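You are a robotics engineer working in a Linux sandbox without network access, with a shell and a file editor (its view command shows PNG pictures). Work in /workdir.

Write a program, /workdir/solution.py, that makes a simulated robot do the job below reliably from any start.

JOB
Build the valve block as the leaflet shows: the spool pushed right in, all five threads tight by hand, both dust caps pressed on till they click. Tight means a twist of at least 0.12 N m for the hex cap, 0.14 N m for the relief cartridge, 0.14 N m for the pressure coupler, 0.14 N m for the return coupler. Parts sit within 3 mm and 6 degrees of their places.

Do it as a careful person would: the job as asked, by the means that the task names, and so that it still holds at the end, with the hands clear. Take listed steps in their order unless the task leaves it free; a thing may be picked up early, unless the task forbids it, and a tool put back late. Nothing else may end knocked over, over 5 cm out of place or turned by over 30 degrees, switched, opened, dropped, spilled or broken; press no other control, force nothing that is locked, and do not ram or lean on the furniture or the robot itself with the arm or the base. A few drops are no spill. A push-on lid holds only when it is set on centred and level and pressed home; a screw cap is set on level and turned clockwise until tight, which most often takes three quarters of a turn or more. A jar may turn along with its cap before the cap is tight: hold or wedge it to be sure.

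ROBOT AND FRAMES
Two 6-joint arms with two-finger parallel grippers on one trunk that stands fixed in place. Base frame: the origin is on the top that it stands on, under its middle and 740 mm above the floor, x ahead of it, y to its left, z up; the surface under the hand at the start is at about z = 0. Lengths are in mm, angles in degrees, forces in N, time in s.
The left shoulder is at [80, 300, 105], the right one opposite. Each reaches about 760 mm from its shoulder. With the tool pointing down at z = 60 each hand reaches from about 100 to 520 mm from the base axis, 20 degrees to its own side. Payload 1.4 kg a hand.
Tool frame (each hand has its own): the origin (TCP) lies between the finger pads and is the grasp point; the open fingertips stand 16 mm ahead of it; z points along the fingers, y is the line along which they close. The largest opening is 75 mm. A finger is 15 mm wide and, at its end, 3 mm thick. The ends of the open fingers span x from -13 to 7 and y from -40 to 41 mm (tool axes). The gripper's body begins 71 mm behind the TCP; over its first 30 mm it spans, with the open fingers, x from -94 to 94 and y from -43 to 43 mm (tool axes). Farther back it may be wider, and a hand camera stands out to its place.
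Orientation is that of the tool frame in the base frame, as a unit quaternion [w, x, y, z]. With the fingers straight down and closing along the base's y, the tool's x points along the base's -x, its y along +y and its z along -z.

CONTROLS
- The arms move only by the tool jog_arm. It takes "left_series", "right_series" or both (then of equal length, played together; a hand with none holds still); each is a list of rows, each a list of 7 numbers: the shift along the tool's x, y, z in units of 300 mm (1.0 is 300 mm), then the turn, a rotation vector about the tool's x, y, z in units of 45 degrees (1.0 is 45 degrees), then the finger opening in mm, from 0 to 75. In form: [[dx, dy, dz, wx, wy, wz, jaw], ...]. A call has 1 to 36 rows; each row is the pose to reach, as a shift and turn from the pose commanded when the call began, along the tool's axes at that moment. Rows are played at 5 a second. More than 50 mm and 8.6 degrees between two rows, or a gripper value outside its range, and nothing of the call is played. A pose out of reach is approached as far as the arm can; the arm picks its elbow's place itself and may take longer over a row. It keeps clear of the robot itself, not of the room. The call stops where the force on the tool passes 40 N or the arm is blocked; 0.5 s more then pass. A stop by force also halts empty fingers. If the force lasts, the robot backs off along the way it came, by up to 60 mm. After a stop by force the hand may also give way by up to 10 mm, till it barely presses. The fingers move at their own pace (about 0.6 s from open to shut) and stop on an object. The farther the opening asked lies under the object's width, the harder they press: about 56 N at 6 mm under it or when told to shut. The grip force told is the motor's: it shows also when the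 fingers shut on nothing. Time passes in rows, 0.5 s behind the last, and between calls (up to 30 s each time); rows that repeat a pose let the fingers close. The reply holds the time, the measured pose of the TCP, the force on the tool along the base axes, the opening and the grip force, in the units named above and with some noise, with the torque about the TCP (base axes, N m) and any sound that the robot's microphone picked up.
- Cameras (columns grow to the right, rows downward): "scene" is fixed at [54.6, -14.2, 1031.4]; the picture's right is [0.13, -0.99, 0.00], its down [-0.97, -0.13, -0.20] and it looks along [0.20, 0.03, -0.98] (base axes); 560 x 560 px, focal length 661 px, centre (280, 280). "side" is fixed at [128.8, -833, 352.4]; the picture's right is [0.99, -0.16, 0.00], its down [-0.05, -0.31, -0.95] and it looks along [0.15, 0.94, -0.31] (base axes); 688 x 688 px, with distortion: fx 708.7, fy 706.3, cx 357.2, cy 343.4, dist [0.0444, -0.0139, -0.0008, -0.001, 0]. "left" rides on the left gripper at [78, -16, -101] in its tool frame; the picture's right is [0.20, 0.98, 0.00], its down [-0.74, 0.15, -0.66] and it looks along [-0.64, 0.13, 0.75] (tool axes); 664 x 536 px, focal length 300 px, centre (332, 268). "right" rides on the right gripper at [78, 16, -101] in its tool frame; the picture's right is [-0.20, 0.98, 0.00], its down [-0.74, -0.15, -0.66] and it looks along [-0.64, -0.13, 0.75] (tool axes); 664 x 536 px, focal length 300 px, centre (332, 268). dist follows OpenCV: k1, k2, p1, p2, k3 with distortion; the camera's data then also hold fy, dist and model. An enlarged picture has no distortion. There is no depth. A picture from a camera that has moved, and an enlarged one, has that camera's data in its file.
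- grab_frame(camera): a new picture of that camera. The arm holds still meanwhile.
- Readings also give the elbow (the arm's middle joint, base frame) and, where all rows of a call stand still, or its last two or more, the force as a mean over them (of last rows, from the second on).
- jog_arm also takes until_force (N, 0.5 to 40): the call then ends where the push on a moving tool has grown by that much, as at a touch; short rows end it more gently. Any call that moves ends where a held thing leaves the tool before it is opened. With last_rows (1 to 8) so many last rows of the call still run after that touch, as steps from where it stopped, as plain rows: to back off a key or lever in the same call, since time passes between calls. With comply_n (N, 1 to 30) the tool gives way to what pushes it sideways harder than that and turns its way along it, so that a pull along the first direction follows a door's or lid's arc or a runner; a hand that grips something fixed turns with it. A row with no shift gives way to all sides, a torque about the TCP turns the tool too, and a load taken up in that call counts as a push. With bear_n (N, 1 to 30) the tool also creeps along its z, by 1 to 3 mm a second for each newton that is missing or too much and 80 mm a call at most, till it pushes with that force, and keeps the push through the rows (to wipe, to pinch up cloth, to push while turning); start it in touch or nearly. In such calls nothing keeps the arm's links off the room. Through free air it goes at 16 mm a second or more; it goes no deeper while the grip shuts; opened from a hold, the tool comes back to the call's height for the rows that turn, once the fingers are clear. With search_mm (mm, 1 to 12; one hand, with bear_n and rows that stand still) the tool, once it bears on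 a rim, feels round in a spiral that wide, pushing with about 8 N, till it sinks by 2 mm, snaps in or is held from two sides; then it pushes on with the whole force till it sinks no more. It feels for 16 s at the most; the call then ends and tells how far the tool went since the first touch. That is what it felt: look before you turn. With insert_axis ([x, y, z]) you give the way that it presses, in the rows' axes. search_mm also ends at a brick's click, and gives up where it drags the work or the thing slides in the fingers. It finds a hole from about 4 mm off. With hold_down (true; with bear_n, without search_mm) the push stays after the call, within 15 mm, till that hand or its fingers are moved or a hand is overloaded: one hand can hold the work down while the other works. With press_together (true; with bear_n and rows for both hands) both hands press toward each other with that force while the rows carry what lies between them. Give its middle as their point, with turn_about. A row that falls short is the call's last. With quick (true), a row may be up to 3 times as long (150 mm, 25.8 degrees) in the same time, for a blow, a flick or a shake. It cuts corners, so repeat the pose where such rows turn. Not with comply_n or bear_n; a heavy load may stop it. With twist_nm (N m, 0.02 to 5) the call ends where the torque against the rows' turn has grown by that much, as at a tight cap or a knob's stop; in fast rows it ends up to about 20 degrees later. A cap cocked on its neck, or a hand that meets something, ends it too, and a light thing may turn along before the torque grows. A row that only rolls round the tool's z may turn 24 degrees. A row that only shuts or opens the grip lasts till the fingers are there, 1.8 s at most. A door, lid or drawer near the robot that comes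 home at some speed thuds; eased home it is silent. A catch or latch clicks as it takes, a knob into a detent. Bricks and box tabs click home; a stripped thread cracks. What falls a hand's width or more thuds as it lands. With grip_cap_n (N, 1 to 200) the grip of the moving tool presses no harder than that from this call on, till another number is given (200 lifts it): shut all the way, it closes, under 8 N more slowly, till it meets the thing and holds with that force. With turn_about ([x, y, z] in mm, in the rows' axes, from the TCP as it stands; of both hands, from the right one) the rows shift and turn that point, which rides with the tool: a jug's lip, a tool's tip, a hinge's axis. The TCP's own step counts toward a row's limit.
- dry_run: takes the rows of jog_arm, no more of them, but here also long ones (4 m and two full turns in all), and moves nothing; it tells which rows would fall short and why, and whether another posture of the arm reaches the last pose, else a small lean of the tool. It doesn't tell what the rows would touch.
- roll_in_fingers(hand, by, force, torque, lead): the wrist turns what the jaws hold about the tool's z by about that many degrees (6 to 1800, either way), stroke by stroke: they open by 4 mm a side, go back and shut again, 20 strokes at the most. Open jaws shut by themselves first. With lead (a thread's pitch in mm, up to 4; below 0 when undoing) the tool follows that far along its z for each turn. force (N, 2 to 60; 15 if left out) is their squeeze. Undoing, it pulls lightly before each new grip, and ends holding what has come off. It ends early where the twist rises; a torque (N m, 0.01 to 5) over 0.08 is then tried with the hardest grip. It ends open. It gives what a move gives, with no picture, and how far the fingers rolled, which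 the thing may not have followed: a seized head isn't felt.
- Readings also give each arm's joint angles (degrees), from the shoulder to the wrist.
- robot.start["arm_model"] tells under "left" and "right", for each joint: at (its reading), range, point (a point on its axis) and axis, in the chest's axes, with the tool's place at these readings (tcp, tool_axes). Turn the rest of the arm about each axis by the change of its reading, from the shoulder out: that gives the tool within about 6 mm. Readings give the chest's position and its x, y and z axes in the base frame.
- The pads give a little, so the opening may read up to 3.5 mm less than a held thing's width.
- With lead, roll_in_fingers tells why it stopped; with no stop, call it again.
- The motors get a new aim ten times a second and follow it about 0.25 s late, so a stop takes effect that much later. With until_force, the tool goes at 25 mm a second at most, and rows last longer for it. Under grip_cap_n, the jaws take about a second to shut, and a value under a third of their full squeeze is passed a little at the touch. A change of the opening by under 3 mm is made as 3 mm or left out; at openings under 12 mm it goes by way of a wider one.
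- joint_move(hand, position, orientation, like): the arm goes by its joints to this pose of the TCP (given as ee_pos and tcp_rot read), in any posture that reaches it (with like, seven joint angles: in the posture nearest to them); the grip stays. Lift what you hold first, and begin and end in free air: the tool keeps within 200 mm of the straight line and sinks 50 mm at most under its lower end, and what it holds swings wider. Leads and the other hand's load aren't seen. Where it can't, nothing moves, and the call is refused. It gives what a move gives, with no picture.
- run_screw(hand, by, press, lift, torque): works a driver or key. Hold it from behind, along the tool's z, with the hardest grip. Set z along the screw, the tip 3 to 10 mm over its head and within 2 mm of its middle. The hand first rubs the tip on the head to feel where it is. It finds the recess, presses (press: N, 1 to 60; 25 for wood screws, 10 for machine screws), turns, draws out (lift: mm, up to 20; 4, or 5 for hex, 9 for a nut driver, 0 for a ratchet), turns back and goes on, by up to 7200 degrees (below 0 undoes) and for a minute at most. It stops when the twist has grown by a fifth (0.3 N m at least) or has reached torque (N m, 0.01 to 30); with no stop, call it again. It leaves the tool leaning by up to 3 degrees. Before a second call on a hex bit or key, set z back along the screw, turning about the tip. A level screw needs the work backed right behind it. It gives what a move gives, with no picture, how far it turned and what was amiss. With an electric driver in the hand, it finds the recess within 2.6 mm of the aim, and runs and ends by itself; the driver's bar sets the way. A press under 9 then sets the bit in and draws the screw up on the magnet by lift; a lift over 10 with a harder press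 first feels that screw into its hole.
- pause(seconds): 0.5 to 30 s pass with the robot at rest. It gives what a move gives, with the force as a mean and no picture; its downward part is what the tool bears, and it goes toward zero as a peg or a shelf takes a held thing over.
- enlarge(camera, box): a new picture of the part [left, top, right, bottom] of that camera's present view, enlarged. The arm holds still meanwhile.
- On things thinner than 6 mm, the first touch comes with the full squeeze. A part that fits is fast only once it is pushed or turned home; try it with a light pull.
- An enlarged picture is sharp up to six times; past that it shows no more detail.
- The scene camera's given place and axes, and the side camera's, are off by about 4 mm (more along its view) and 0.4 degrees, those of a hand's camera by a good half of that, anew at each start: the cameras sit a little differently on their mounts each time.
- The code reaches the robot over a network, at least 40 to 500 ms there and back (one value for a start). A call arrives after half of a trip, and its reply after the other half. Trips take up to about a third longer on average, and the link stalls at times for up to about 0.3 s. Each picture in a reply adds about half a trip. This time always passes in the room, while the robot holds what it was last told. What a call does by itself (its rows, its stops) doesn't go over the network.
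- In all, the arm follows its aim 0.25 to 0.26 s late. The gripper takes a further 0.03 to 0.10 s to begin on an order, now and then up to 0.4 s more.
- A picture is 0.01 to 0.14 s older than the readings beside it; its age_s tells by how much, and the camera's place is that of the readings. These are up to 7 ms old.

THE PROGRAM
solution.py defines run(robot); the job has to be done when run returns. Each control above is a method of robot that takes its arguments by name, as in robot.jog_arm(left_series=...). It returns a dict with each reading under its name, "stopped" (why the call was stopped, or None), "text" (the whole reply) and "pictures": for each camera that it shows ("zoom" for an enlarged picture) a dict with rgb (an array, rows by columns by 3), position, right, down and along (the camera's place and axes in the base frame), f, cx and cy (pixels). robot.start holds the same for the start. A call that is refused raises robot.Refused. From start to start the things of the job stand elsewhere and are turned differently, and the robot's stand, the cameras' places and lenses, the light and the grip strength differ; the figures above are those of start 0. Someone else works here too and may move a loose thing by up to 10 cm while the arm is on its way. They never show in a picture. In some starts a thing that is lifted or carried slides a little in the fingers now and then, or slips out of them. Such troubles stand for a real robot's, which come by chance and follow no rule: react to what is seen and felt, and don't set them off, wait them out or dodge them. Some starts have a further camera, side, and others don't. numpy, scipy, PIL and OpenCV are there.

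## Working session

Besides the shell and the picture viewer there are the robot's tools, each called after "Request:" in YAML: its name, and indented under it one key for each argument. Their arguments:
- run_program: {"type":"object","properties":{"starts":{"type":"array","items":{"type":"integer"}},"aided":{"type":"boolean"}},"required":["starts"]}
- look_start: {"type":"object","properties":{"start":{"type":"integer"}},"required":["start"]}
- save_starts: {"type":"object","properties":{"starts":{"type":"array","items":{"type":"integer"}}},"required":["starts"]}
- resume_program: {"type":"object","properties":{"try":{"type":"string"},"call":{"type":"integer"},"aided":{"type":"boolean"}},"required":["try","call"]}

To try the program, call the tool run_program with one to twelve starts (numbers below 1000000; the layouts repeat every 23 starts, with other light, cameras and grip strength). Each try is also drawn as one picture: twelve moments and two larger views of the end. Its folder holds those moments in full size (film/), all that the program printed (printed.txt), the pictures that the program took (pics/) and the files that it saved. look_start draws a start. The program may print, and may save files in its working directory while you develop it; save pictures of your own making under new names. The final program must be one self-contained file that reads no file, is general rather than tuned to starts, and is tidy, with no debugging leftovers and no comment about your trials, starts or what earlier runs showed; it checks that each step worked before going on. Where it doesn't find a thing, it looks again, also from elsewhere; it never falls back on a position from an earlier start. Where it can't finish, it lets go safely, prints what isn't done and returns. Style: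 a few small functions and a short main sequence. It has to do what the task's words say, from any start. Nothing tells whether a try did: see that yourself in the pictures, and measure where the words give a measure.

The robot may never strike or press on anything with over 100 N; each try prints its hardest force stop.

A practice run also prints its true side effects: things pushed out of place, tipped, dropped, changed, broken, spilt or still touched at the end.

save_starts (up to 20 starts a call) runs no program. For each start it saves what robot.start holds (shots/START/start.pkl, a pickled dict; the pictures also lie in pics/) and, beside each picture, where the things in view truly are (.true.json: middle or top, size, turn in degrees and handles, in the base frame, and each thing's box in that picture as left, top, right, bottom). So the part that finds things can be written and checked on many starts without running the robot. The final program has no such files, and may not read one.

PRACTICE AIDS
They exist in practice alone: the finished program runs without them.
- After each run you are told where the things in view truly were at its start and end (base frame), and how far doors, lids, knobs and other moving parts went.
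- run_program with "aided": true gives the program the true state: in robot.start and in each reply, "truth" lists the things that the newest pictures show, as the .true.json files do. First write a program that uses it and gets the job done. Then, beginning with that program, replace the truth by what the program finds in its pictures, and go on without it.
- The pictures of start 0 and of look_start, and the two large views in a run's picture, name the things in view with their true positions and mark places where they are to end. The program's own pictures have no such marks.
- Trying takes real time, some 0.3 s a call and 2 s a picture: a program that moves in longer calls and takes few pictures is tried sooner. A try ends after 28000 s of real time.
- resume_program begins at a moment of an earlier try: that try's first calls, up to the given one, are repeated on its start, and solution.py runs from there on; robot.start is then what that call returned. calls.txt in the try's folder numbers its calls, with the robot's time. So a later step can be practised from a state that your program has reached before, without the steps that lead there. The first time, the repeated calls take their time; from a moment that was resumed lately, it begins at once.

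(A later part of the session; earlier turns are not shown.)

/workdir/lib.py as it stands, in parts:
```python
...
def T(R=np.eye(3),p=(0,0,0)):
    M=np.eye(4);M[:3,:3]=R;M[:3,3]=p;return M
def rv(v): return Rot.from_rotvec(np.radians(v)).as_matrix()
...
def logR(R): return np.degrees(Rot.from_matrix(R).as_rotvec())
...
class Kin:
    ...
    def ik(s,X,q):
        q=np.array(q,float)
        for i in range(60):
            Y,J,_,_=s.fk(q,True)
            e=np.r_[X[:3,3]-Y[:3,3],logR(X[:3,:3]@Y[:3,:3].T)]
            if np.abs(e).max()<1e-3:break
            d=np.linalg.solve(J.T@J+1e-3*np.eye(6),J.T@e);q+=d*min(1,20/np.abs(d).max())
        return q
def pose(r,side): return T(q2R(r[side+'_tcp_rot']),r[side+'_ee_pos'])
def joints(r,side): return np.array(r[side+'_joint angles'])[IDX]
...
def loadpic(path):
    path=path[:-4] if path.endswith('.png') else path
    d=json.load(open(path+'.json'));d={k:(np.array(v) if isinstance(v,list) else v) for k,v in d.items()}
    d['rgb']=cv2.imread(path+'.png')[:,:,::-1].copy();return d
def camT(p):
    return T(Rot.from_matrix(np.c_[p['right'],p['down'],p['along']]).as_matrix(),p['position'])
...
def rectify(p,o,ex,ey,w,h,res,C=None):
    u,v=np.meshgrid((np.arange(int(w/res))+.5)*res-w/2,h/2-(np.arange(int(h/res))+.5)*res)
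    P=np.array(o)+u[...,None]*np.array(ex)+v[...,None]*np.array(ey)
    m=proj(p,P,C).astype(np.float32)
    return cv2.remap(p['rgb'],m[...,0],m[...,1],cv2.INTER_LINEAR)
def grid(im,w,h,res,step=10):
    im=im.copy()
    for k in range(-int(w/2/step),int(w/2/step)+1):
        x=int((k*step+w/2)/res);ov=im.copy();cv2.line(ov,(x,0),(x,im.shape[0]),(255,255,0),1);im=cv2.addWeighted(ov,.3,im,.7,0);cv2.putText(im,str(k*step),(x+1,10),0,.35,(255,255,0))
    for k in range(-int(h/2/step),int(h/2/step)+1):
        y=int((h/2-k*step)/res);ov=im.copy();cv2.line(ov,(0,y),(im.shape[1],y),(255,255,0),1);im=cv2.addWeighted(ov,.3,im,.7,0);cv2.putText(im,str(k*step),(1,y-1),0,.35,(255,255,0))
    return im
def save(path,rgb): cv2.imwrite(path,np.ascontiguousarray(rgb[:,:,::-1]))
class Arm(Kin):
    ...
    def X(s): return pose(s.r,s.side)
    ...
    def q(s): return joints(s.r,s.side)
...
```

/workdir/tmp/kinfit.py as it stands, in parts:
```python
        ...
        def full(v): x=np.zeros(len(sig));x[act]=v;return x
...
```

View /workdir/tmp/a.png

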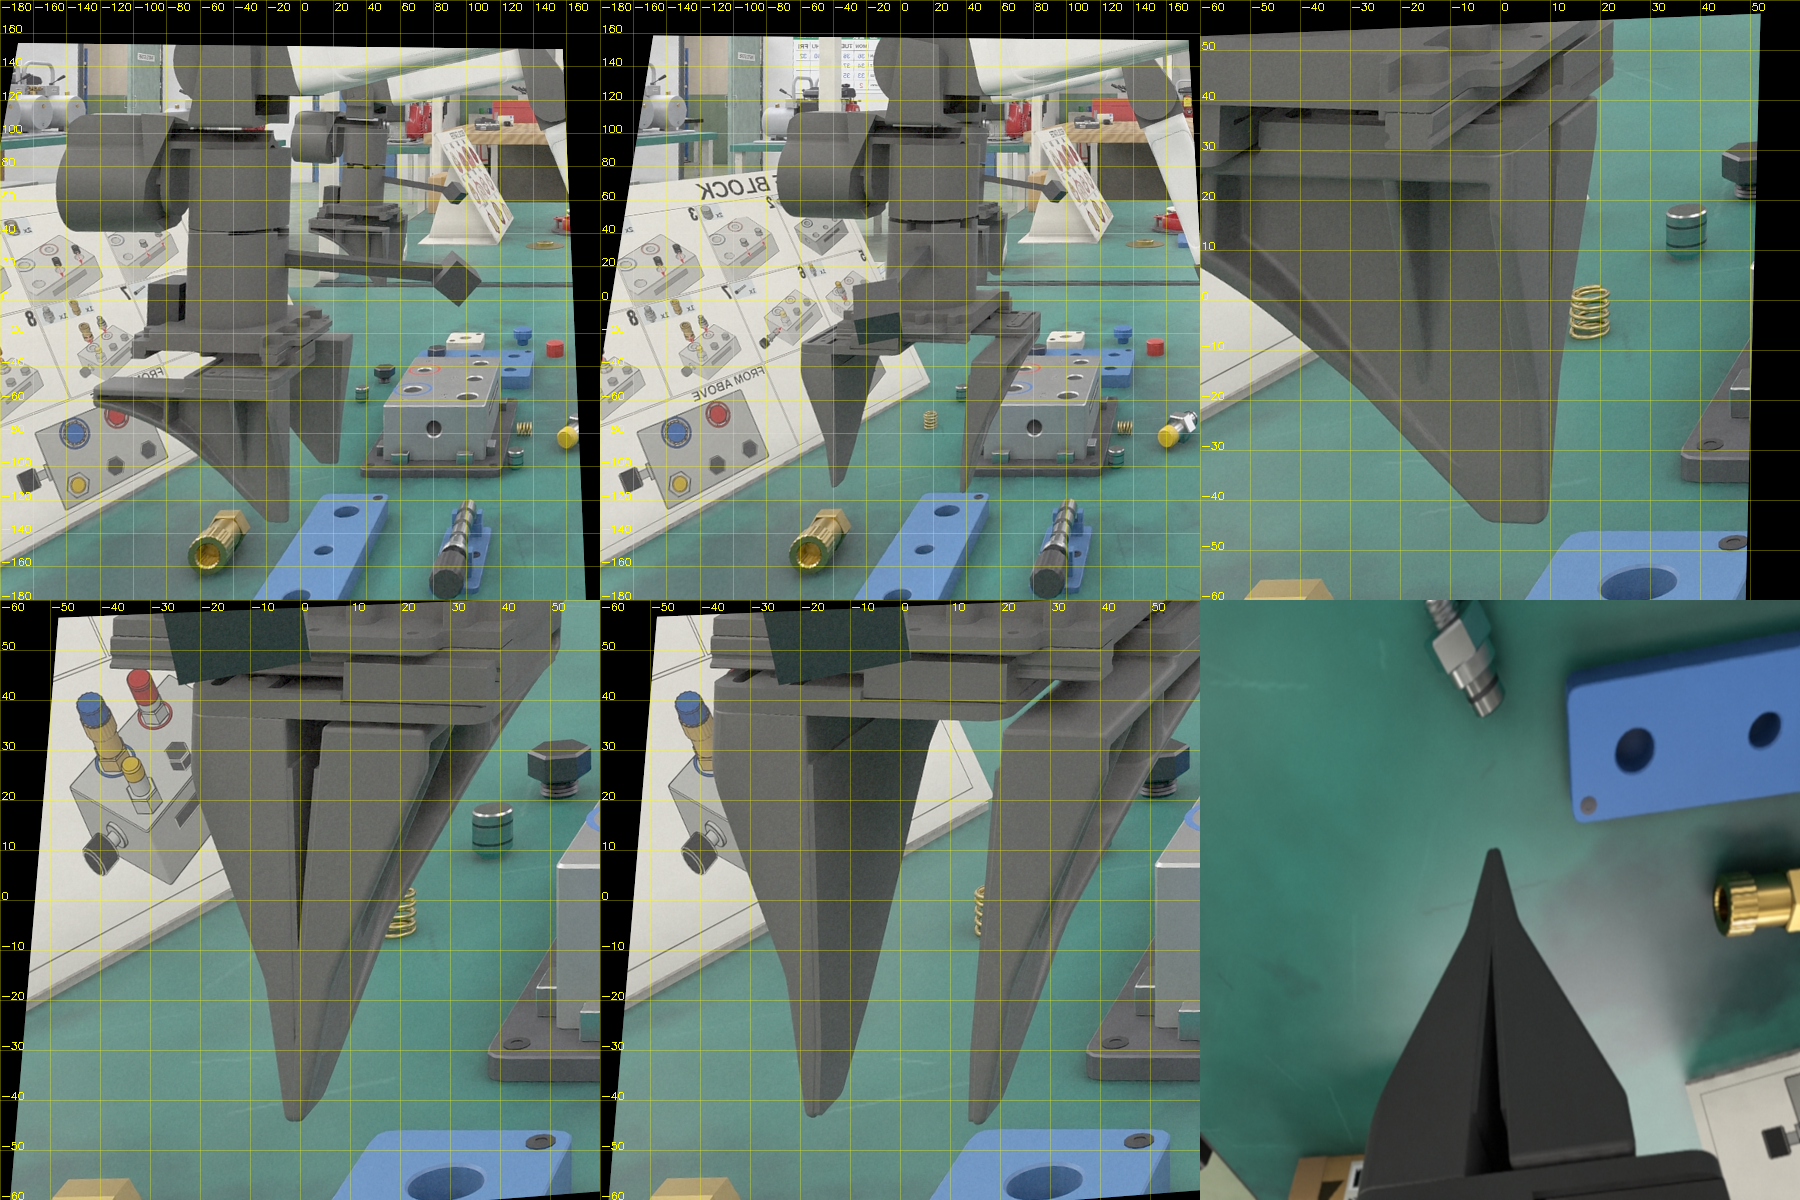

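```bash
cd /workdir; cat > tmp/k.py <<'E'
import sys;sys.path.insert(0,'/workdir')
from lib import *
from scipy.optimize import least_squares
np.set_printoptions(precision=3,suppress=True,linewidth=250)
def fk(q,s,x):
    th=[s*q[0],q[1],q[2],q[3],s*(q[4]-90),s*q[5]]
    off=[(60,-s*300,0),(20,0,x[0]),(0,0,x[1]),(x[2],0,x[3]),(0,x[7]*s,x[4]),(0,0,0)];A=np.eye(4)
    for o,a,t in zip(off,np.eye(3)[[2,1,1,1,0,2]],th): A=A@T(rv(a*t),o)
    return A@T(rv(x[9:12]),(x[5],x[8],x[6]))
D=pickle.load(open('tmp/cal3.pkl','rb'))
S=[(joints(l['r'],l['side']),1 if l['side']=='right' else -1,pose(l['r'],l['side'])) for d in D.values() for l in d['log']]
def res(x):
    return np.array([np.r_[(Y:=fk(q,s,x))[:3,3]-X[:3,3],logR(Y[:3,:3]@X[:3,:3].T)*3] for q,s,X in S])
o=least_squares(lambda x:res(x).ravel(),[105,264,-60,245,74,44,166,0,0,0,0,0]);print(o.x,res(o.x).std(0),res(o.x).mean(0))
for s in range(40):
    d=pickle.load(open(f'shots/{s}/start.pkl','rb'))
    if s%5==0: print(d['chest position'],d['arm_model']['left']['point'][0],[np.round((np.linalg.inv(pose(d,k))@camT(d['pictures'][k]))[:3,3],1) for k in('left','right')])
tau=[];lag=[]
for d in D.values():
    for l in d['log']:
        K=Kin(d['start'],l['side']);q=K.ik(pose(l['r'],l['side']),joints(l['r'],l['side']));X,J,_,_=K.fk(q,True)
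        tau.append(J[:3].T@l['r'][l['side']+'_force']*.0573+J[3:].T@l['r'][l['side']+'_ft_torque']);lag.append(q-l['qc'])
tau=np.array(tau);lag=np.array(lag)
print('kp Nm/deg',(tau*lag).sum(0)/(lag*lag).sum(0),'corr',[round(np.corrcoef(tau[:,i],lag[:,i])[0,1],2) for i in range(6)],tau.std(0),lag.mean(0),np.abs(lag).mean(0))
E
python3 tmp/k.py
```

```text
[104.741 264.078 -60.189 244.939  74.019  43.965 166.251  -0.001   0.011   0.002  -0.001  -0.002] [0.201 0.201 0.238 0.17  0.177 0.195] [ 0.006 -0.01   0.    -0.007  0.01   0.007]
[-0.0, 0.0, 105.1] [60.0, 300.0, -40.9] [array([  77.7,  -16.5, -100.6]), array([ 78.1,  16.5, -99.8])]
[-0.2, -0.1, 105.1] [60.0, 300.0, -40.9] [array([  78.7,  -15.8, -101.1]), array([ 78.6,  16.1, -99.9])]
[0.0, 0.2, 105.1] [60.0, 300.0, -40.9] [array([  78.4,  -15.9, -100.7]), array([  78.2,   16.3, -100.1])]
[0.0, 0.0, 105.0] [60.0, 300.0, -40.9] [array([  78. ,  -15.6, -100.6]), array([ 78.2,  16.5, -99.6])]
[0.1, -0.0, 105.0] [60.0, 300.0, -40.9] [array([  78.7,  -16. , -101. ]), array([ 78.3,  16.5, -99.9])]
[0.0, 0.2, 104.9] [60.0, 300.0, -40.9] [array([  78.6,  -16.2, -100.6]), array([  78.4,   16. , -100.1])]
[-0.1, -0.1, 105.1] [60.0, 300.0, -40.9] [array([  78.6,  -16.4, -100.9]), array([  78.2,   15.5, -100.1])]
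[-0.0, 0.1, 104.9] [60.0, 300.0, -40.9] [array([  78.7,  -15.9, -100.8]), array([ 78.4,  16.1, -99.9])]
kp Nm/deg [ 0.219 -0.418  1.3   -0.698 -0.013  0.045] corr [np.float64(0.17), np.float64(-0.52), np.float64(0.57), np.float64(-0.29), np.float64(-0.04), np.float64(0.1)] [0.315 0.474 1.192 0.851 0.111 0.145] [ 0.013  0.111 -0.052  0.     0.002 -0.009] [0.21  0.509 0.444 0.29  0.298 0.301]
```

```bash
cd /workdir; python3 - <<'E'
from lib import *
ims=[]
for s,z in ((3,18),(3,0)):
    p=loadpic(f'shots/{s}/pics/000_scene')
    ims.append(grid(rectify(p,(275+3,30+2,z),(0,-1,0),(1,0,0),800,220,.5),800,220,.5,20))
save('tmp/a.png',np.vstack(ims))
E
```

```text
(no output)
```

View /workdir/tmp/a.png

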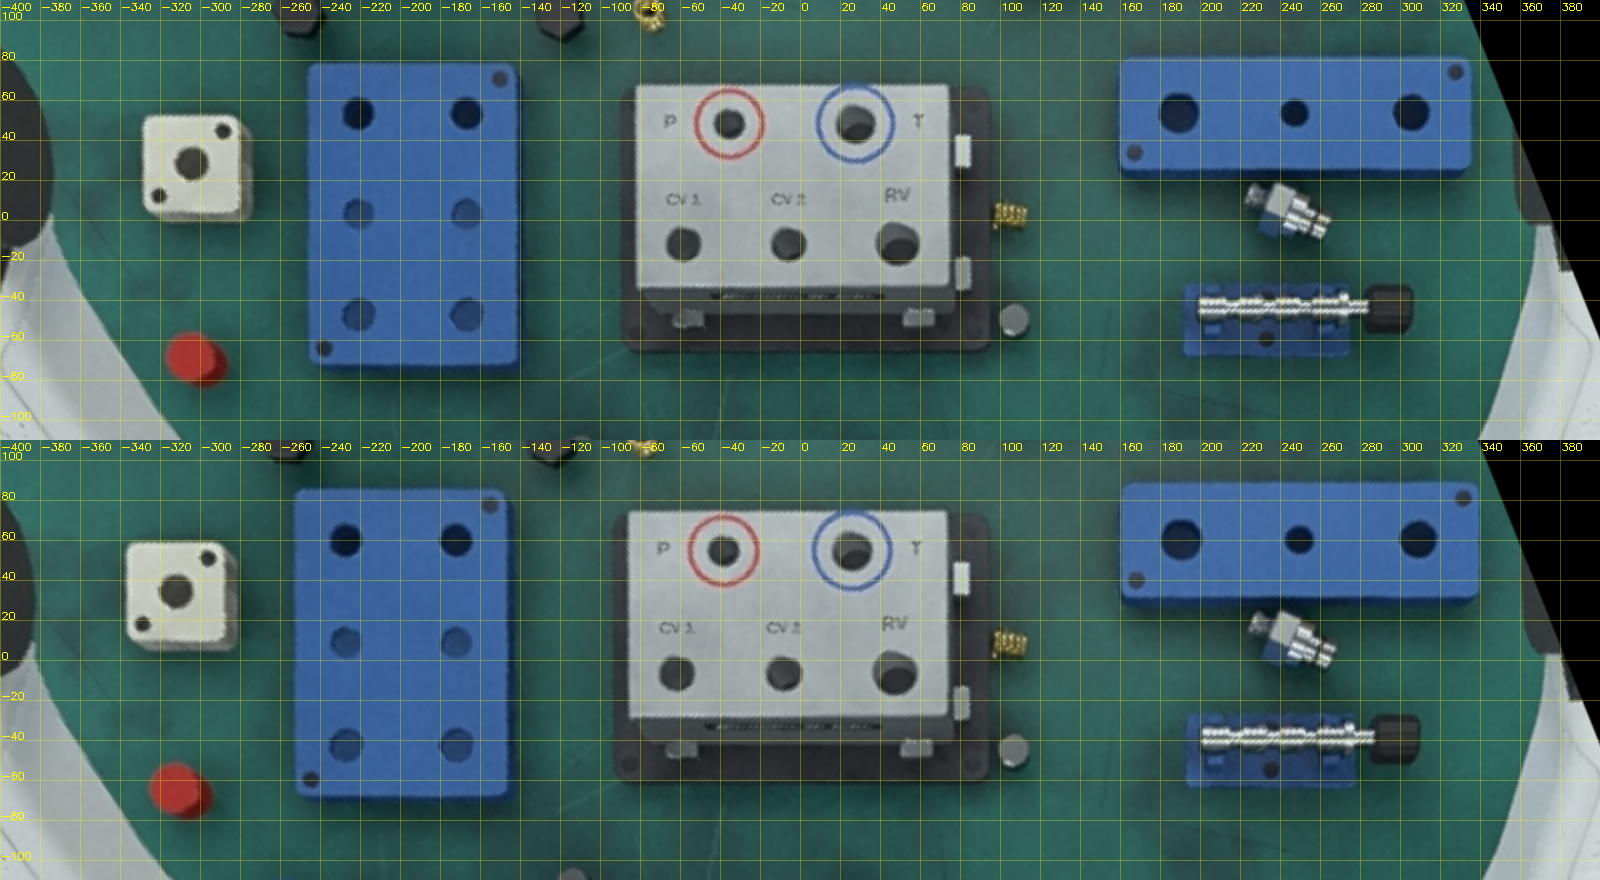

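```bash
cd /workdir; mkdir -p src; cat > src/a_geometry.py <<'E'
import itertools

import cv2
import numpy as np
from scipy.spatial.transform import Rotation

X, Y, Z = np.eye(3)


class Setback(Exception):
    """A step did not work out and has to be looked at again."""


# ---------------------------------------------------------------- geometry (mm, degrees)

def pose(shift=(0, 0, 0), turn=(0, 0, 0)):
    """4x4 poses from shifts and rotation vectors; both may be stacks."""
    turn = np.radians(turn)
    angle = np.linalg.norm(turn, axis=-1)[..., None, None] / np.pi
    skew = np.cross(np.eye(3), turn[..., None, :])
    out = np.zeros(np.broadcast_shapes(np.shape(shift), turn.shape)[:-1] + (4, 4))
    out[..., :3, :3] = np.eye(3) + np.sinc(angle) * skew + np.sinc(angle / 2) ** 2 / 2 * skew @ skew
    out[..., :3, 3] = shift
    out[..., 3, 3] = 1
    return out


def spin(axis, angles):
    return pose(turn=np.multiply.outer(angles, axis))


def inv(a):
    return np.linalg.inv(a)


def twist(a):
    """Shift and rotation vector of one pose."""
    return np.r_[a[:3, 3], Rotation.from_matrix(a[:3, :3]).as_rotvec(degrees=True)]


def carry(a, points):
    """Points (n, 3) given in the frames a, in the frame that a is given in."""
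    return points @ np.swapaxes(a[..., :3, :3], -1, -2) + a[..., None, :3, 3]


def norm(v):
    return np.linalg.norm(v, axis=-1)


def unit(v):
    return v / (norm(v)[..., None] + 1e-9)


def between(a, b, n):
    """n poses on the straight way from a (left out) to b."""
    share = np.arange(1, n + 1)[:, None] / n
    out = pose(turn=share * twist(b @ inv(a))[3:]) @ a
    out[:, :3, 3] = a[:3, 3] + share * (b[:3, 3] - a[:3, 3])
    return out


def solid(place, size, rounding=0.0):
    """A box about the frame's origin, with its upright edges rounded."""
    return inv(place), np.array(size) / 2, rounding


def distance(points, solids):
    """Signed distance from points (..., 3) to the nearest of the solids."""
    nearest = np.full(points.shape[:-1], 1e3)
    for to_local, half, rounding in solids:
        p = np.abs(points @ to_local[:3, :3].T + to_local[:3, 3]) - half
        x, y, z = p[..., 0] + rounding, p[..., 1] + rounding, p[..., 2]
        side = np.hypot(np.maximum(x, 0), np.maximum(y, 0)) + np.minimum(np.maximum(x, y), 0) - rounding
        gap = np.hypot(np.maximum(side, 0), np.maximum(z, 0)) + np.minimum(np.maximum(side, z), 0)
        nearest = np.minimum(nearest, gap)
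    return nearest


E
cat > src/c_kinematics.py <<'E'
# ---------------------------------------------------------------- the arm's build

JOINTS = [0, 1, 3, 4, 5, 6]  # places of the six joints among the seven readings
AXES = np.array([Z, Y, Y, Y, X, Z])
LINKS = np.array([[0, 0, 0], [20, 0, 104.8], [0, 0, 264.1], [-60.2, 0, 244.9], [0, 0, 74], [0, 0, 0]])
TOOL = pose((44, 0, 166.25))
MASSES = [(1, 1.5, (0, 0, 132)), (2, 1.0, (-50, 0, 122)), (3, 0.5, (-30, 0, 50)), (5, 1.3, (0, 0, 55))]
FRICTION = np.array([0.25, 0.55, 0.5, 0.33, 0.33, 0.33])  # degrees by which a joint trails its aim
BACKLASH = np.array([0.17, 0, 0, 0, 0.07, 0.05])
STIFFNESS = np.array([1.4, 1.4, 1.4, 0.17, 0.17, 0.17])  # N m a degree
TIP = 16  # the fingertips' lead on the TCP


def chain(q):
    """Frames of the six links and the tool, on the arm's foot, for joint angles (..., 6)."""
    steps = pose(LINKS, AXES * q[..., None])
    frames = list(itertools.accumulate(np.moveaxis(steps, -3, 0), np.matmul))
    return np.stack(frames + [frames[-1] @ TOOL], -3)


def unchain(tool):
    """Joint angles that put the tool at these poses; NaN where it is out of reach."""
    wrist = (tool @ inv(TOOL))[..., :3, 3]
    yaw = np.arctan2(wrist[..., 1], wrist[..., 0])
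    r = spin(Z, -np.degrees(yaw)) @ tool
    pitch = np.arctan2(r[..., 0, 2], r[..., 2, 2]) % (2 * np.pi)
    out = norm(wrist[..., :2]) - LINKS[1, 0] - LINKS[4, 2] * np.sin(pitch)
    up = wrist[..., 2] - LINKS[1, 2] - LINKS[4, 2] * np.cos(pitch)
    upper, fore = norm(LINKS[2:4])
    cosine = (out ** 2 + up ** 2 - upper ** 2 - fore ** 2) / (2 * upper * fore)
    bend = np.arccos(np.where(np.abs(cosine) < 0.995, cosine, np.nan))
    shoulder = np.arctan2(out, up) - np.arctan2(fore * np.sin(bend), upper + fore * np.cos(bend))
    elbow = bend - np.arctan2(LINKS[3, 0], LINKS[3, 2])
    sway, roll = -np.arcsin(np.clip(r[..., 1, 2], -1, 1)), np.arctan2(r[..., 1, 0], r[..., 1, 1])
    return np.degrees(np.stack([yaw, shoulder, elbow, pitch - shoulder - elbow, sway, roll], -1))


def leverage(frames, point):
    """Axes of the joints, and how far a point on the tool moves for a radian of each."""
    axes = (frames[..., :6, :3, :3] @ AXES[..., None])[..., 0]
    return axes, np.cross(axes, point[..., None, :] - frames[..., :6, :3, 3])


def own_weight(q):
    """Torque of the arm's weight on each joint, N m."""
    frames, torque = chain(q), 0
    for link, mass, middle in MASSES:
        moves = leverage(frames, carry(frames[..., link, :, :], np.array([middle]))[..., 0, :])[1]
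        torque = torque - 0.00981 * mass * moves[..., 2] * (np.arange(6) <= link)
    return torque


def finger_outline(opening):
    """Points on the surface of both fingers, in the tool's frame."""
    # per station along the finger: z, heel's x, thickness
    stations = [(16, -6, 2), (12, -9, 4), (6, -14, 5), (0, -19, 6.5), (-8, -26, 8), (-18, -38, 11),
                (-30, -56, 15), (-42, -74, 19), (-55, -98, 22)]
    points = [(x, side * (opening / 2 + y), z) for z, heel, thick in stations for side in (-1, 1)
              for x, y in ((6.5, 0), (6.5, thick), (heel / 2 + 3, thick), (heel, 0), (heel, thick * 0.6))]
    return np.array(points)


def body_balls(side):
    """Balls (link, middle, radius) that cover the arm behind the fingers; link 6 is the tool."""
    balls = [(6, (x, y, -73), 17) for x in (-88, -60, -30, -2) for y in (-40, -14, 14, 40)]
    balls += [(6, (-44, 0, z), 33) for z in (-105, -135, -165)]
    balls += [(6, (88, side * 18, -112), 18), (6, (50, side * 12, -118), 9), (6, (15, side * 7, -121), 9)]
    balls += [(3, (-70, 0, 72), 42), (3, (-40, 0, 72), 38), (3, (0, 0, 35), 38)]
    balls += [(2, (-60, 0, z), 38) for z in (245, 195, 145, 95, 45)]
    balls += [(1, (0, 0, z), 42) for z in (264, 210, 160, 110, 60)]
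    balls += [(0, (20, 0, 105), 42), (0, (0, 0, 65), 42), (0, (0, 0, 25), 44)]
    return [np.array(column) for column in zip(*balls)]


E
cat > src/d_arm.py <<'E'
# ---------------------------------------------------------------- one arm

# What a calibration finds: joint offsets, sag per N m, the foot's pose and the camera's seat.
ERROR_MEAN = np.r_[np.zeros(6), 0, 0.04, 0.08, 0.2, 0.6, 0, 0, 0, 0, 0, -0.4, 0, np.zeros(6)]
ERROR_SPREAD = np.r_[[2.5] * 6, 1e-3, 0.03, 0.08, 0.2, 0.5, 1e-3, 20, 20, 20, 0.6, 0.6, 1e-3, [2.5] * 3, [0.25] * 3]


class Arm:
    """Moves one arm by its calibrated model, and keeps track of what it was last told."""

    def __init__(self, robot, name):
        self.robot, self.name = robot, name
        self.side = 1 if name == "right" else -1
        self.signs = np.array([self.side, 1, 1, 1, self.side, self.side])
        model = robot.start["arm_model"][name]
        self.foot = pose(model["point"][0] * (X + Y))
        self.limits = np.sort([self.angles(ends) for ends in np.transpose(model["range"])], 0)
        self.balls = body_balls(self.side)
        self.errors, self.fix, self.sightings = ERROR_MEAN.copy(), np.eye(4), []
        self.opening, self.load, self.joints = 75.0, None, self.angles(model["at"])
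        self.read(robot.start)
        self.home = self.q
        self.mount = inv(self.read_pose(self.q)) @ Picture(robot.start["pictures"][name]).camera
        self.resync()

    def angles(self, readings):
        return (np.array(readings)[JOINTS] - [0, 0, 0, 0, 90, 0]) * self.signs

    def read_pose(self, q):
        return self.foot @ chain(q)[..., 6, :, :]

    def read(self, reply):
        """Takes in a reply; the TCP's place sharpens the coarser joint readings."""
        self.reply = reply
        q = self.angles(reply[self.name + "_joint angles"])
        frames = self.foot @ chain(q)
        moves = np.radians(leverage(frames, frames[6, :3, 3])[1])
        miss = reply[self.name + "_ee_pos"] - frames[6, :3, 3]
        self.q = q + moves @ np.linalg.solve(moves.T @ moves + 8 * np.eye(3), miss)
        self.joints = np.clip(self.joints, self.q - BACKLASH, self.q + BACKLASH)
        self.width = reply[self.name + "_opening"]

    def resync(self):
        """Tells the arm to stay where it is, so that its aim is known again."""
        self.aim = np.clip(self.q, self.limits[0] + 1, self.limits[1] - 1)
        tool = self.read_pose(self.aim)
        x, y, z, w = Rotation.from_matrix(tool[:3, :3]).as_quat().tolist()
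        self.read(self.robot.joint_move(hand=self.name, position=tool[:3, 3].tolist(), orientation=[w, x, y, z],
                                        like=self.reply[self.name + "_joint angles"]))

    def frames(self, q, errors=None):
        """Where the links truly are at these readings."""
        errors = self.errors if errors is None else errors
        foot = self.foot @ pose(errors[12:15], errors[15:18])
        return foot @ chain(q + errors[:6] + errors[6:12] * own_weight(q))

    def seat(self, errors=None):
        """The camera's pose in the tool's frame."""
        errors = self.errors if errors is None else errors
        return pose(errors[18:21], errors[21:24]) @ self.mount

    def tool(self):
        return self.fix @ self.frames(self.joints)[6]

    def solve(self, tools):
        """Readings at which the tool truly has these poses."""
        foot = self.fix @ self.foot @ pose(self.errors[12:15], self.errors[15:18])
        q = unchain(inv(foot) @ tools) - self.errors[:6]
        return q - self.errors[6:12] * own_weight(q)

    def leeway(self, q):
        """Degrees to the nearest joint stop; negative out of reach."""
        return np.nan_to_num(np.minimum(q - self.limits[0], self.limits[1] - q).min(-1), nan=-99)

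    def send(self, aims, opening=None, **options):
        """Plays joint aims, one a row."""
        self.opening = self.opening if opening is None else float(np.clip(opening, 0, 75))
        for first in range(0, len(aims), 36):
            part = np.array(aims[first:first + 36])
            steps = inv(self.read_pose(self.aim)) @ self.read_pose(part)
            rows = [[*(twist(step) / ([300] * 3 + [45] * 3)).tolist(), self.opening] for step in steps]
            self.read(self.robot.jog_arm(**{self.name + "_series": rows}, **options))
            self.aim = part[-1]
            if self.reply["stopped"]:
                self.resync()
                raise Setback(f"the {self.name} arm was stopped: {self.reply['stopped']}")

    def follow(self, path, opening=None, **options):
        """Goes through these postures, aiming ahead of each joint by its friction."""
        aims, last, lead = [], self.joints, self.aim - self.joints
        for q in path:
            lead = np.clip(lead + 4 * (q - last), -FRICTION - BACKLASH, FRICTION + BACKLASH)
            aims.append(q + lead)
            last = q
        self.send(aims, opening, **options)

    def glide(self, tool, step=20.0, opening=None):
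        """Moves the tool in a straight line, by so many mm a row."""
        now = self.tool()
        way = twist(inv(now) @ tool)
        path = self.solve(between(now, tool, int(max(norm(way[:3]) / step, norm(way[3:]) / 6)) + 1))
        if self.leeway(path).min() < -1:
            raise Setback(f"the {self.name} arm can't follow that line")
        self.follow(path, opening)

    def settle(self, tool, within=0.5, point=np.zeros(3), weights=(1, 1, 0.5)):
        """Creeps up on a pose till a point on the tool is that near to its place."""
        goal = self.solve(tool)
        for _ in range(8):
            now = self.tool()
            if norm((carry(tool, point[None]) - carry(now, point[None]))[0] * weights) < within:
                return
            axes, moves = leverage(self.frames(self.joints), carry(now, point[None])[0])
            miss, lead = goal - self.joints, self.aim - self.q
            share = np.r_[(carry(tool, point[None]) - carry(now, point[None]))[0], 0]
            wrist = np.where(np.abs(miss[3:]) > 0.25, miss[3:], 0)
            arm = np.linalg.lstsq(np.radians(moves[:3].T), share[:3] - np.radians(wrist @ moves[3:]), rcond=1e-2)[0]
            miss = np.r_[arm, wrist]
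            way = np.sign(miss)
            taut = np.maximum(way * lead, 0.8 * FRICTION) + BACKLASH - way * (self.q - self.joints)
            self.send([np.where(np.abs(miss) > 0.035, self.q + miss + way * taut, self.aim)])

    def grip(self, opening, force=200):
        self.send([self.aim], opening, grip_cap_n=force)

    def look(self, point=None, width=None):
        """A picture from the hand; with a point, so many mm about it, enlarged."""
        camera = self.tool() @ self.seat()
        if point is None:
            return Picture(self.robot.grab_frame(camera=self.name)["pictures"][self.name], camera)
        whole = Picture(self.robot.start["pictures"][self.name], camera)
        return Picture(self.robot.enlarge(camera=self.name, box=whole.box(point, width))["pictures"]["zoom"], camera)


E
cat > src/b_picture.py <<'E'
# ---------------------------------------------------------------- pictures

class Picture:
    """An image and the camera that took it."""

    def __init__(self, data, camera=None):
        self.rgb = data["rgb"].astype(np.float32)
        self.size = np.array(self.rgb.shape[1::-1])
        self.focal = np.array([data["f"], data.get("fy", data["f"])])
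        self.centre = np.array([data["cx"], data["cy"]]) - 0.5
        self.camera = pose(data["position"]) if camera is None else camera
        if camera is None:
            self.camera[:3, :3] = Rotation.from_matrix(np.c_[data["right"], data["down"], data["along"]]).as_matrix()

    def project(self, points):
        local = (points - self.camera[:3, 3]) @ self.camera[:3, :3]
        return local[..., :2] / np.maximum(local[..., 2:], 1e-3) * self.focal + self.centre

    def shows(self, pixels, border=2):
        return ((pixels > border) & (pixels < self.size - 1 - border)).all(-1)

    def box(self, point, width):
        """The part of this view that holds so many mm about a point."""
        depth = (point - self.camera[:3, 3]) @ self.camera[:3, 2]
        half = self.size / 2 * np.clip(width * self.focal[1] / max(depth, 1) / self.size[1], 1 / 6, 1)
        middle = np.clip(self.project(point), half, self.size - half)
        return np.clip(np.r_[middle - half, middle + half].round(), 0, np.tile(self.size, 2)).astype(int).tolist()


def sample(image, pixels):
    """Interpolates an image at pixels (..., 2)."""
    flat = np.clip(pixels, -1, 5000).reshape(-1, 2).astype(np.float32)
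    rows = np.resize(flat, (len(flat) // 1024 + 1, 1024, 2))
    values = cv2.remap(image, rows, None, cv2.INTER_LINEAR, borderMode=cv2.BORDER_REPLICATE)
    return values.reshape(-1, *image.shape[2:])[:len(flat)].reshape(pixels.shape[:-1] + image.shape[2:])


def blur(image, sigma):
    return cv2.GaussianBlur(image, (0, 0), sigma)


def peak(profiles):
    """Place (between samples) and height of the highest point in each row; height 0 at the row's ends."""
    best = profiles[:, 1:-1].argmax(1) + 1
    before, top, after = (profiles[np.arange(len(best)), best + k] for k in (-1, 0, 1))
    place = best + np.clip((before - after) / (before - 2 * top + after - 1e-6) / 2, -0.5, 0.5)
    return place, top * (top >= np.maximum(before, after))


def crosswise(picture, points, tangents):
    """Pixels of points on curves, and the unit normals of these curves in the picture."""
    pixels = picture.project(points)
    return pixels, unit(picture.project(points + 0.05 * tangents) - pixels)[..., ::-1] * [-1, 1]


def pull(picture, place, points, normals):
    """How many pixels points of a thing move along their normals for each twist of its frame."""
    moved = picture.project(carry(place @ pose(np.eye(6)[:, :3] * 0.01, np.eye(6)[:, 3:] * 0.01), points))
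    return ((moved - picture.project(carry(place, points))) * normals).sum(-1).T / 0.01


E
cat > src/f_block.py <<'E'
# ---------------------------------------------------------------- seeing the block

def block_edges():
    """Edges on the block's top: points, normals toward the brighter side, channel, chamfer's foot."""
    edges = []
    angles = np.linspace(0, 2 * np.pi, 40, endpoint=False)
    ring = np.c_[np.cos(angles), np.sin(angles), 0 * angles]
    for x, y, radius in PORTS.values():
        edges.append((ring * radius + (x, y, BLOCK[2]), ring, 0, -0.8 * (ring + Z)))
    for channel, (port, radius) in enumerate(RINGS.items(), 1):
        middle = (*PORTS[port][:2], BLOCK[2])
        edges += [(ring * (radius + side * 1.25) + middle, -side * ring, channel, 0 * ring) for side in (-1, 1)]
    for out, along in ((X, Y), (-X, Y), (Y, X), (-Y, X)):
        points = (out / 2 + np.linspace(-0.46, 0.46, 40)[:, None] * along + Z) * BLOCK - 0.5 * out
        edges.append((points, np.tile(-out, (40, 1)), 0, np.tile(0.5 * (out - Z), (40, 1))))
    points, normals, channels, feet = zip(*edges)
    return np.vstack(points), np.vstack(normals), np.repeat(channels, 40), np.vstack(feet)


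def block_channels(rgb):
    """Brightness, redness and blueness."""
    return np.stack([rgb.min(-1), rgb[..., 0] - rgb[..., 1], rgb[..., 2] - rgb[..., 0]], -1)


def fit_block(picture, block, spread, hidden=None):
    """Fits the block's pose to a picture, from a guess that is good to about spread (mm, degrees).

    Returns the pose, the information on its twist, and the share of the edges in view that were met."""
    points, normals, channels, feet = block_edges()
    image = block_channels(blur(picture.rgb, 0.7))
    prior, guess = np.repeat(spread, 3) ** -2.0, block @ pose(BLOCK * Z)
    top, points = guess, points - BLOCK * Z
    scale = picture.focal[0] / norm(top[:3, 3] - picture.camera[:3, 3])
    for reach in np.maximum(np.geomspace(min(2.5 * spread[0], 6) * scale, 0.8 * scale, 7), 2):
        pixels, across = crosswise(picture, carry(top, points), np.cross(Z, normals) @ top[:3, :3].T)
        steps = np.arange(-reach - 1, reach + 1.1, 0.5)
        values = sample(image, pixels[:, None] + steps[:, None] * across[:, None])[np.arange(len(points)), :, channels]
        place, height = peak(values[:, 2:] - values[:, :-2])
        miss = steps[1] + place / 2
        to_foot = ((picture.project(carry(top, points + feet)) - pixels) * across).sum(1)
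        miss = np.where(np.abs(miss - to_foot) < np.abs(miss), miss - to_foot, miss)
        in_view = picture.shows(pixels, reach) & ~(hidden(carry(top, points)) if hidden else False)
        slopes, noise, step = pull(picture, top, points, across), max(reach / 6, 0.3), np.zeros(6)
        for _ in range(5):
            weights = in_view * (height > 4) / (noise ** 2 + (miss - slopes @ step) ** 2) / 10
            info = slopes.T * weights @ slopes
            step = np.linalg.solve(info + np.diag(prior), slopes.T @ (weights * miss) - prior * twist(inv(guess) @ top))
        top = top @ pose(step[:3], step[3:])
    met = in_view & (height > 4) & (np.abs(miss - slopes @ step) < 2 * noise)
    return top @ pose(-BLOCK * Z), info, met.sum() / max(in_view.sum(), 150)


def spot_block(picture, around, span, turns):
    """Searches a square of the bench for the block's top. Returns its match (0 to 1) and pose."""
    cell = 2.0
    axis = np.arange(-span, span + 1, cell)
    grid = np.stack(np.meshgrid(axis, axis, [BLOCK[2]]), -1)[:, :, 0]
    pixels = picture.project(carry(around, grid))
    rgb = sample(blur(picture.rgb, 0.8), pixels)
    plan = block_channels(rgb) / (blur(rgb.mean(-1), 6)[..., None] + 30)
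    plan = (plan - blur(plan, 3)) * picture.shows(pixels)[..., None]
    best = (0, around)
    for turn in turns:
        local = carry(spin(Z, -turn), np.stack(np.meshgrid(*[np.arange(-90, 91, cell)] * 2, [0]), -1)[:, :, 0])[..., :2]
        pattern = (np.abs(local) < BLOCK[:2] / 2).all(-1)[..., None] * np.array([0.6, 0.1, -0.1])
        for x, y, radius in PORTS.values():
            pattern[norm(local - (x, y)) < radius, 0] = 0
        for port, colour in zip(RINGS, ((0.2, 0.9, -0.9), (0.2, -0.1, 0.7))):
            pattern[np.abs(norm(local - PORTS[port][:2]) - RINGS[port]) < 1.5] = colour
        pattern = blur(pattern.astype(np.float32), 0.8)
        pattern -= blur(pattern, 3)
        mask = (np.abs(local) < BLOCK[:2] / 2 + 2).all(-1).astype(np.float32)
        energy = cv2.matchTemplate((blur(plan, 0.6) ** 2).sum(-1), mask, cv2.TM_CCORR) + 1
        pattern *= mask[..., None]
        match = cv2.matchTemplate(blur(plan, 0.6), pattern, cv2.TM_CCORR) / np.sqrt(energy * (pattern ** 2).sum())
        _, score, _, (col, row) = cv2.minMaxLoc(match)
        if score > best[0]:
            best = score, around @ pose((axis[col] + 90, axis[row] + 90, 0), Z * turn)
    return best


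E
cat > src/a_things.py <<'E'
# ---------------------------------------------------------------- the block and its station

# The block's frame: on the bench under its middle, x toward the spool's bore, y toward the ports P and T.
BLOCK = np.array([150.0, 96.0, 60.0])
PORTS = {"CV1": (-52, -28, 8.8), "CV2": (-2, -28, 8.8), "RV": (50, -28, 10.8), "P": (-30, 29, 7.8), "T": (30, 29, 9.8)}
RINGS = {"P": 15.75, "T": 17.75}  # radius of the red and of the blue ring
FIXTURES = [((0, 0), BLOCK), ((0, 0), (184, 130, 8)), ((0, 0), (166, 112, 19)), ((-195, 0), (106, 150, 18)),
            ((-305, 25), (48, 48, 16)), ((247, 50), (176, 56, 18)), ((234, -50), (83, 36, 22))]


E
cat > build.py <<'E'
import glob,sys
order=['a_geometry','a_things','b_picture','c_kinematics','d_arm','f_block','g_parts','h_bench','i_plan','j_job']
import os
s=''.join(open(f'/workdir/src/{n}.py').read() for n in order if os.path.exists(f'/workdir/src/{n}.py'))
open('/workdir/core.py','w').write(s)
E
python3 build.py; cat > tmp/t1.py <<'E'
import sys;sys.path.insert(0,'/workdir')
from core import *
import pickle,time
np.set_printoptions(precision=2,suppress=True,linewidth=200)
q=np.array([[10,20,80,70,30,-50.],[-40,50,60,20,-60,100]]);print(unchain(chain(q)[:,6]),own_weight(q))
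D=pickle.load(open('tmp/cal3.pkl','rb'));E=[]
t=time.time()
for s,d in D.items():
    B=pose(d['B']*(X+Y),Z*-90)
    for l in d['log'][::2]:
        p=Picture(l['p']);sc,b=spot_block(p,B,130,range(-8,9,4))
        b,info,met=fit_block(p,b,(8,4));b,info,met=fit_block(p,b,(1.5,2))
        e=twist(inv(b@pose(BLOCK*Z))@p.camera@inv(l['C']));E.append(np.r_[sc,met,e,np.sqrt(np.diag(np.linalg.inv(info)))])
E=np.array(E);print(time.time()-t,len(E));print(E.min(0));print(E.max(0));print(E.mean(0));print(E.std(0))
for s in range(40):
    d=pickle.load(open(f'shots/{s}/start.pkl','rb'));tb=[t for t in json.load(open(f'shots/{s}/pics/000_scene.true.json'))['things'] if t['name']=='valve block'] if (json:=__import__('json')) else 0
    o=[]
    for c in('scene','side'):
        sc,b=spot_block(Picture(d['pictures'][c]),pose((300,0,0)),500,range(0,360,6))
        o.append(f"{sc:.2f} {norm(b[:2,3]-tb[0]['centre'][:2]) if tb else -1:4.0f} {(twist(b)[5]-tb[0]['yaw']) if tb else -1:4.0f}")
    print(s,*o,sep=' | ')
print(time.time()-t)
E
python3 tmp/t1.py
```

```text
[[ 10.  20.  80.  70.  30. -50.]
 [-40.  50.  60.  20. -60. 100.]] [[ 0.    9.31  6.16  0.46 -0.35 -0.  ]
 [ 0.   14.04  6.99  1.27  0.39  0.  ]]
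5.785041332244873 64
[ 0.23  0.22 -0.51 -7.82 -0.7  -1.8  -4.67 -4.52  0.05  0.04  0.11  0.15  0.14  0.05]
[ 0.86  0.99 49.31  0.54  9.28  0.45  0.23  0.12  0.83  1.01  1.36  0.45  0.53  0.34]
[ 0.65  0.88  0.81 -0.17  0.11 -0.01 -0.09 -0.08  0.13  0.13  0.25  0.24  0.19  0.09]
[0.15 0.12 6.11 0.99 1.19 0.28 0.59 0.56 0.13 0.15 0.17 0.05 0.05 0.04]
0 | 0.82    2    0 | 0.58    1    0
1 | 0.83    1    0 | 0.71   12    0
2 | 0.76    6    0 | 0.63   15    0
3 | 0.81    7    0 | 0.61    3    0
4 | 0.78    2    0 | 0.50   15    0
5 | 0.81    7    0 | 0.64    6    0
6 | 0.76    9    0 | 0.58    4    0
7 | 0.76    4    0 | 0.71    3    0
8 | 0.85    4    0 | 0.56    9    0
9 | 0.75   10    0 | 0.46    1    0
10 | 0.74    7    0 | 0.35  118   42
11 | 0.78    7    0 | 0.62   22    0
12 | 0.60   12    0 | 0.34  170   48
13 | 0.78    5    0 | 0.67    4    0
14 | 0.78    2    0 | 0.69   12    0
15 | 0.80   10    0 | 0.71    7    0
16 | 0.82   11    0 | 0.37   11   -6
17 | 0.64    9    0 | 0.66    7    0
18 | 0.80    3    0 | 0.52    8    0
19 | 0.56   16    0 | 0.70    8    0
20 | 0.78   11    0 | 0.70   19    0
21 | 0.83    4    0 | 0.79    2    0
22 | 0.62    2    0 | 0.36   13    0
23 | 0.34   13    0 | 0.85    3    0
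24 | 0.83    4    0 | 0.68    4    0
25 | 0.29  298    0 | 0.63    1    0
26 | 0.63   20    0 | 0.64    5    0
27 | 0.76    9    0 | 0.49    5    0
28 | 0.83    2    0 | 0.30  448   54
29 | 0.78    5    0 | 0.67    4    0
30 | 0.67    1    0 | 0.68    5    0
31 | 0.76    3    0 | 0.66    2    0
32 | 0.61    3    0 | 0.73   13    0
33 | 0.70    2    0 | 0.82    5    0
34 | 0.85    2    0 | 0.83    7    0
35 | 0.81    7    0 | 0.31   85   36
36 | 0.81   14    0 | 0.71    5    0
37 | 0.77    7    0 | 0.56   10    0
38 | 0.80    9    0 | 0.75    5    0
39 | 0.58   20    0 | 0.55    1    0
298.19047117233276
```

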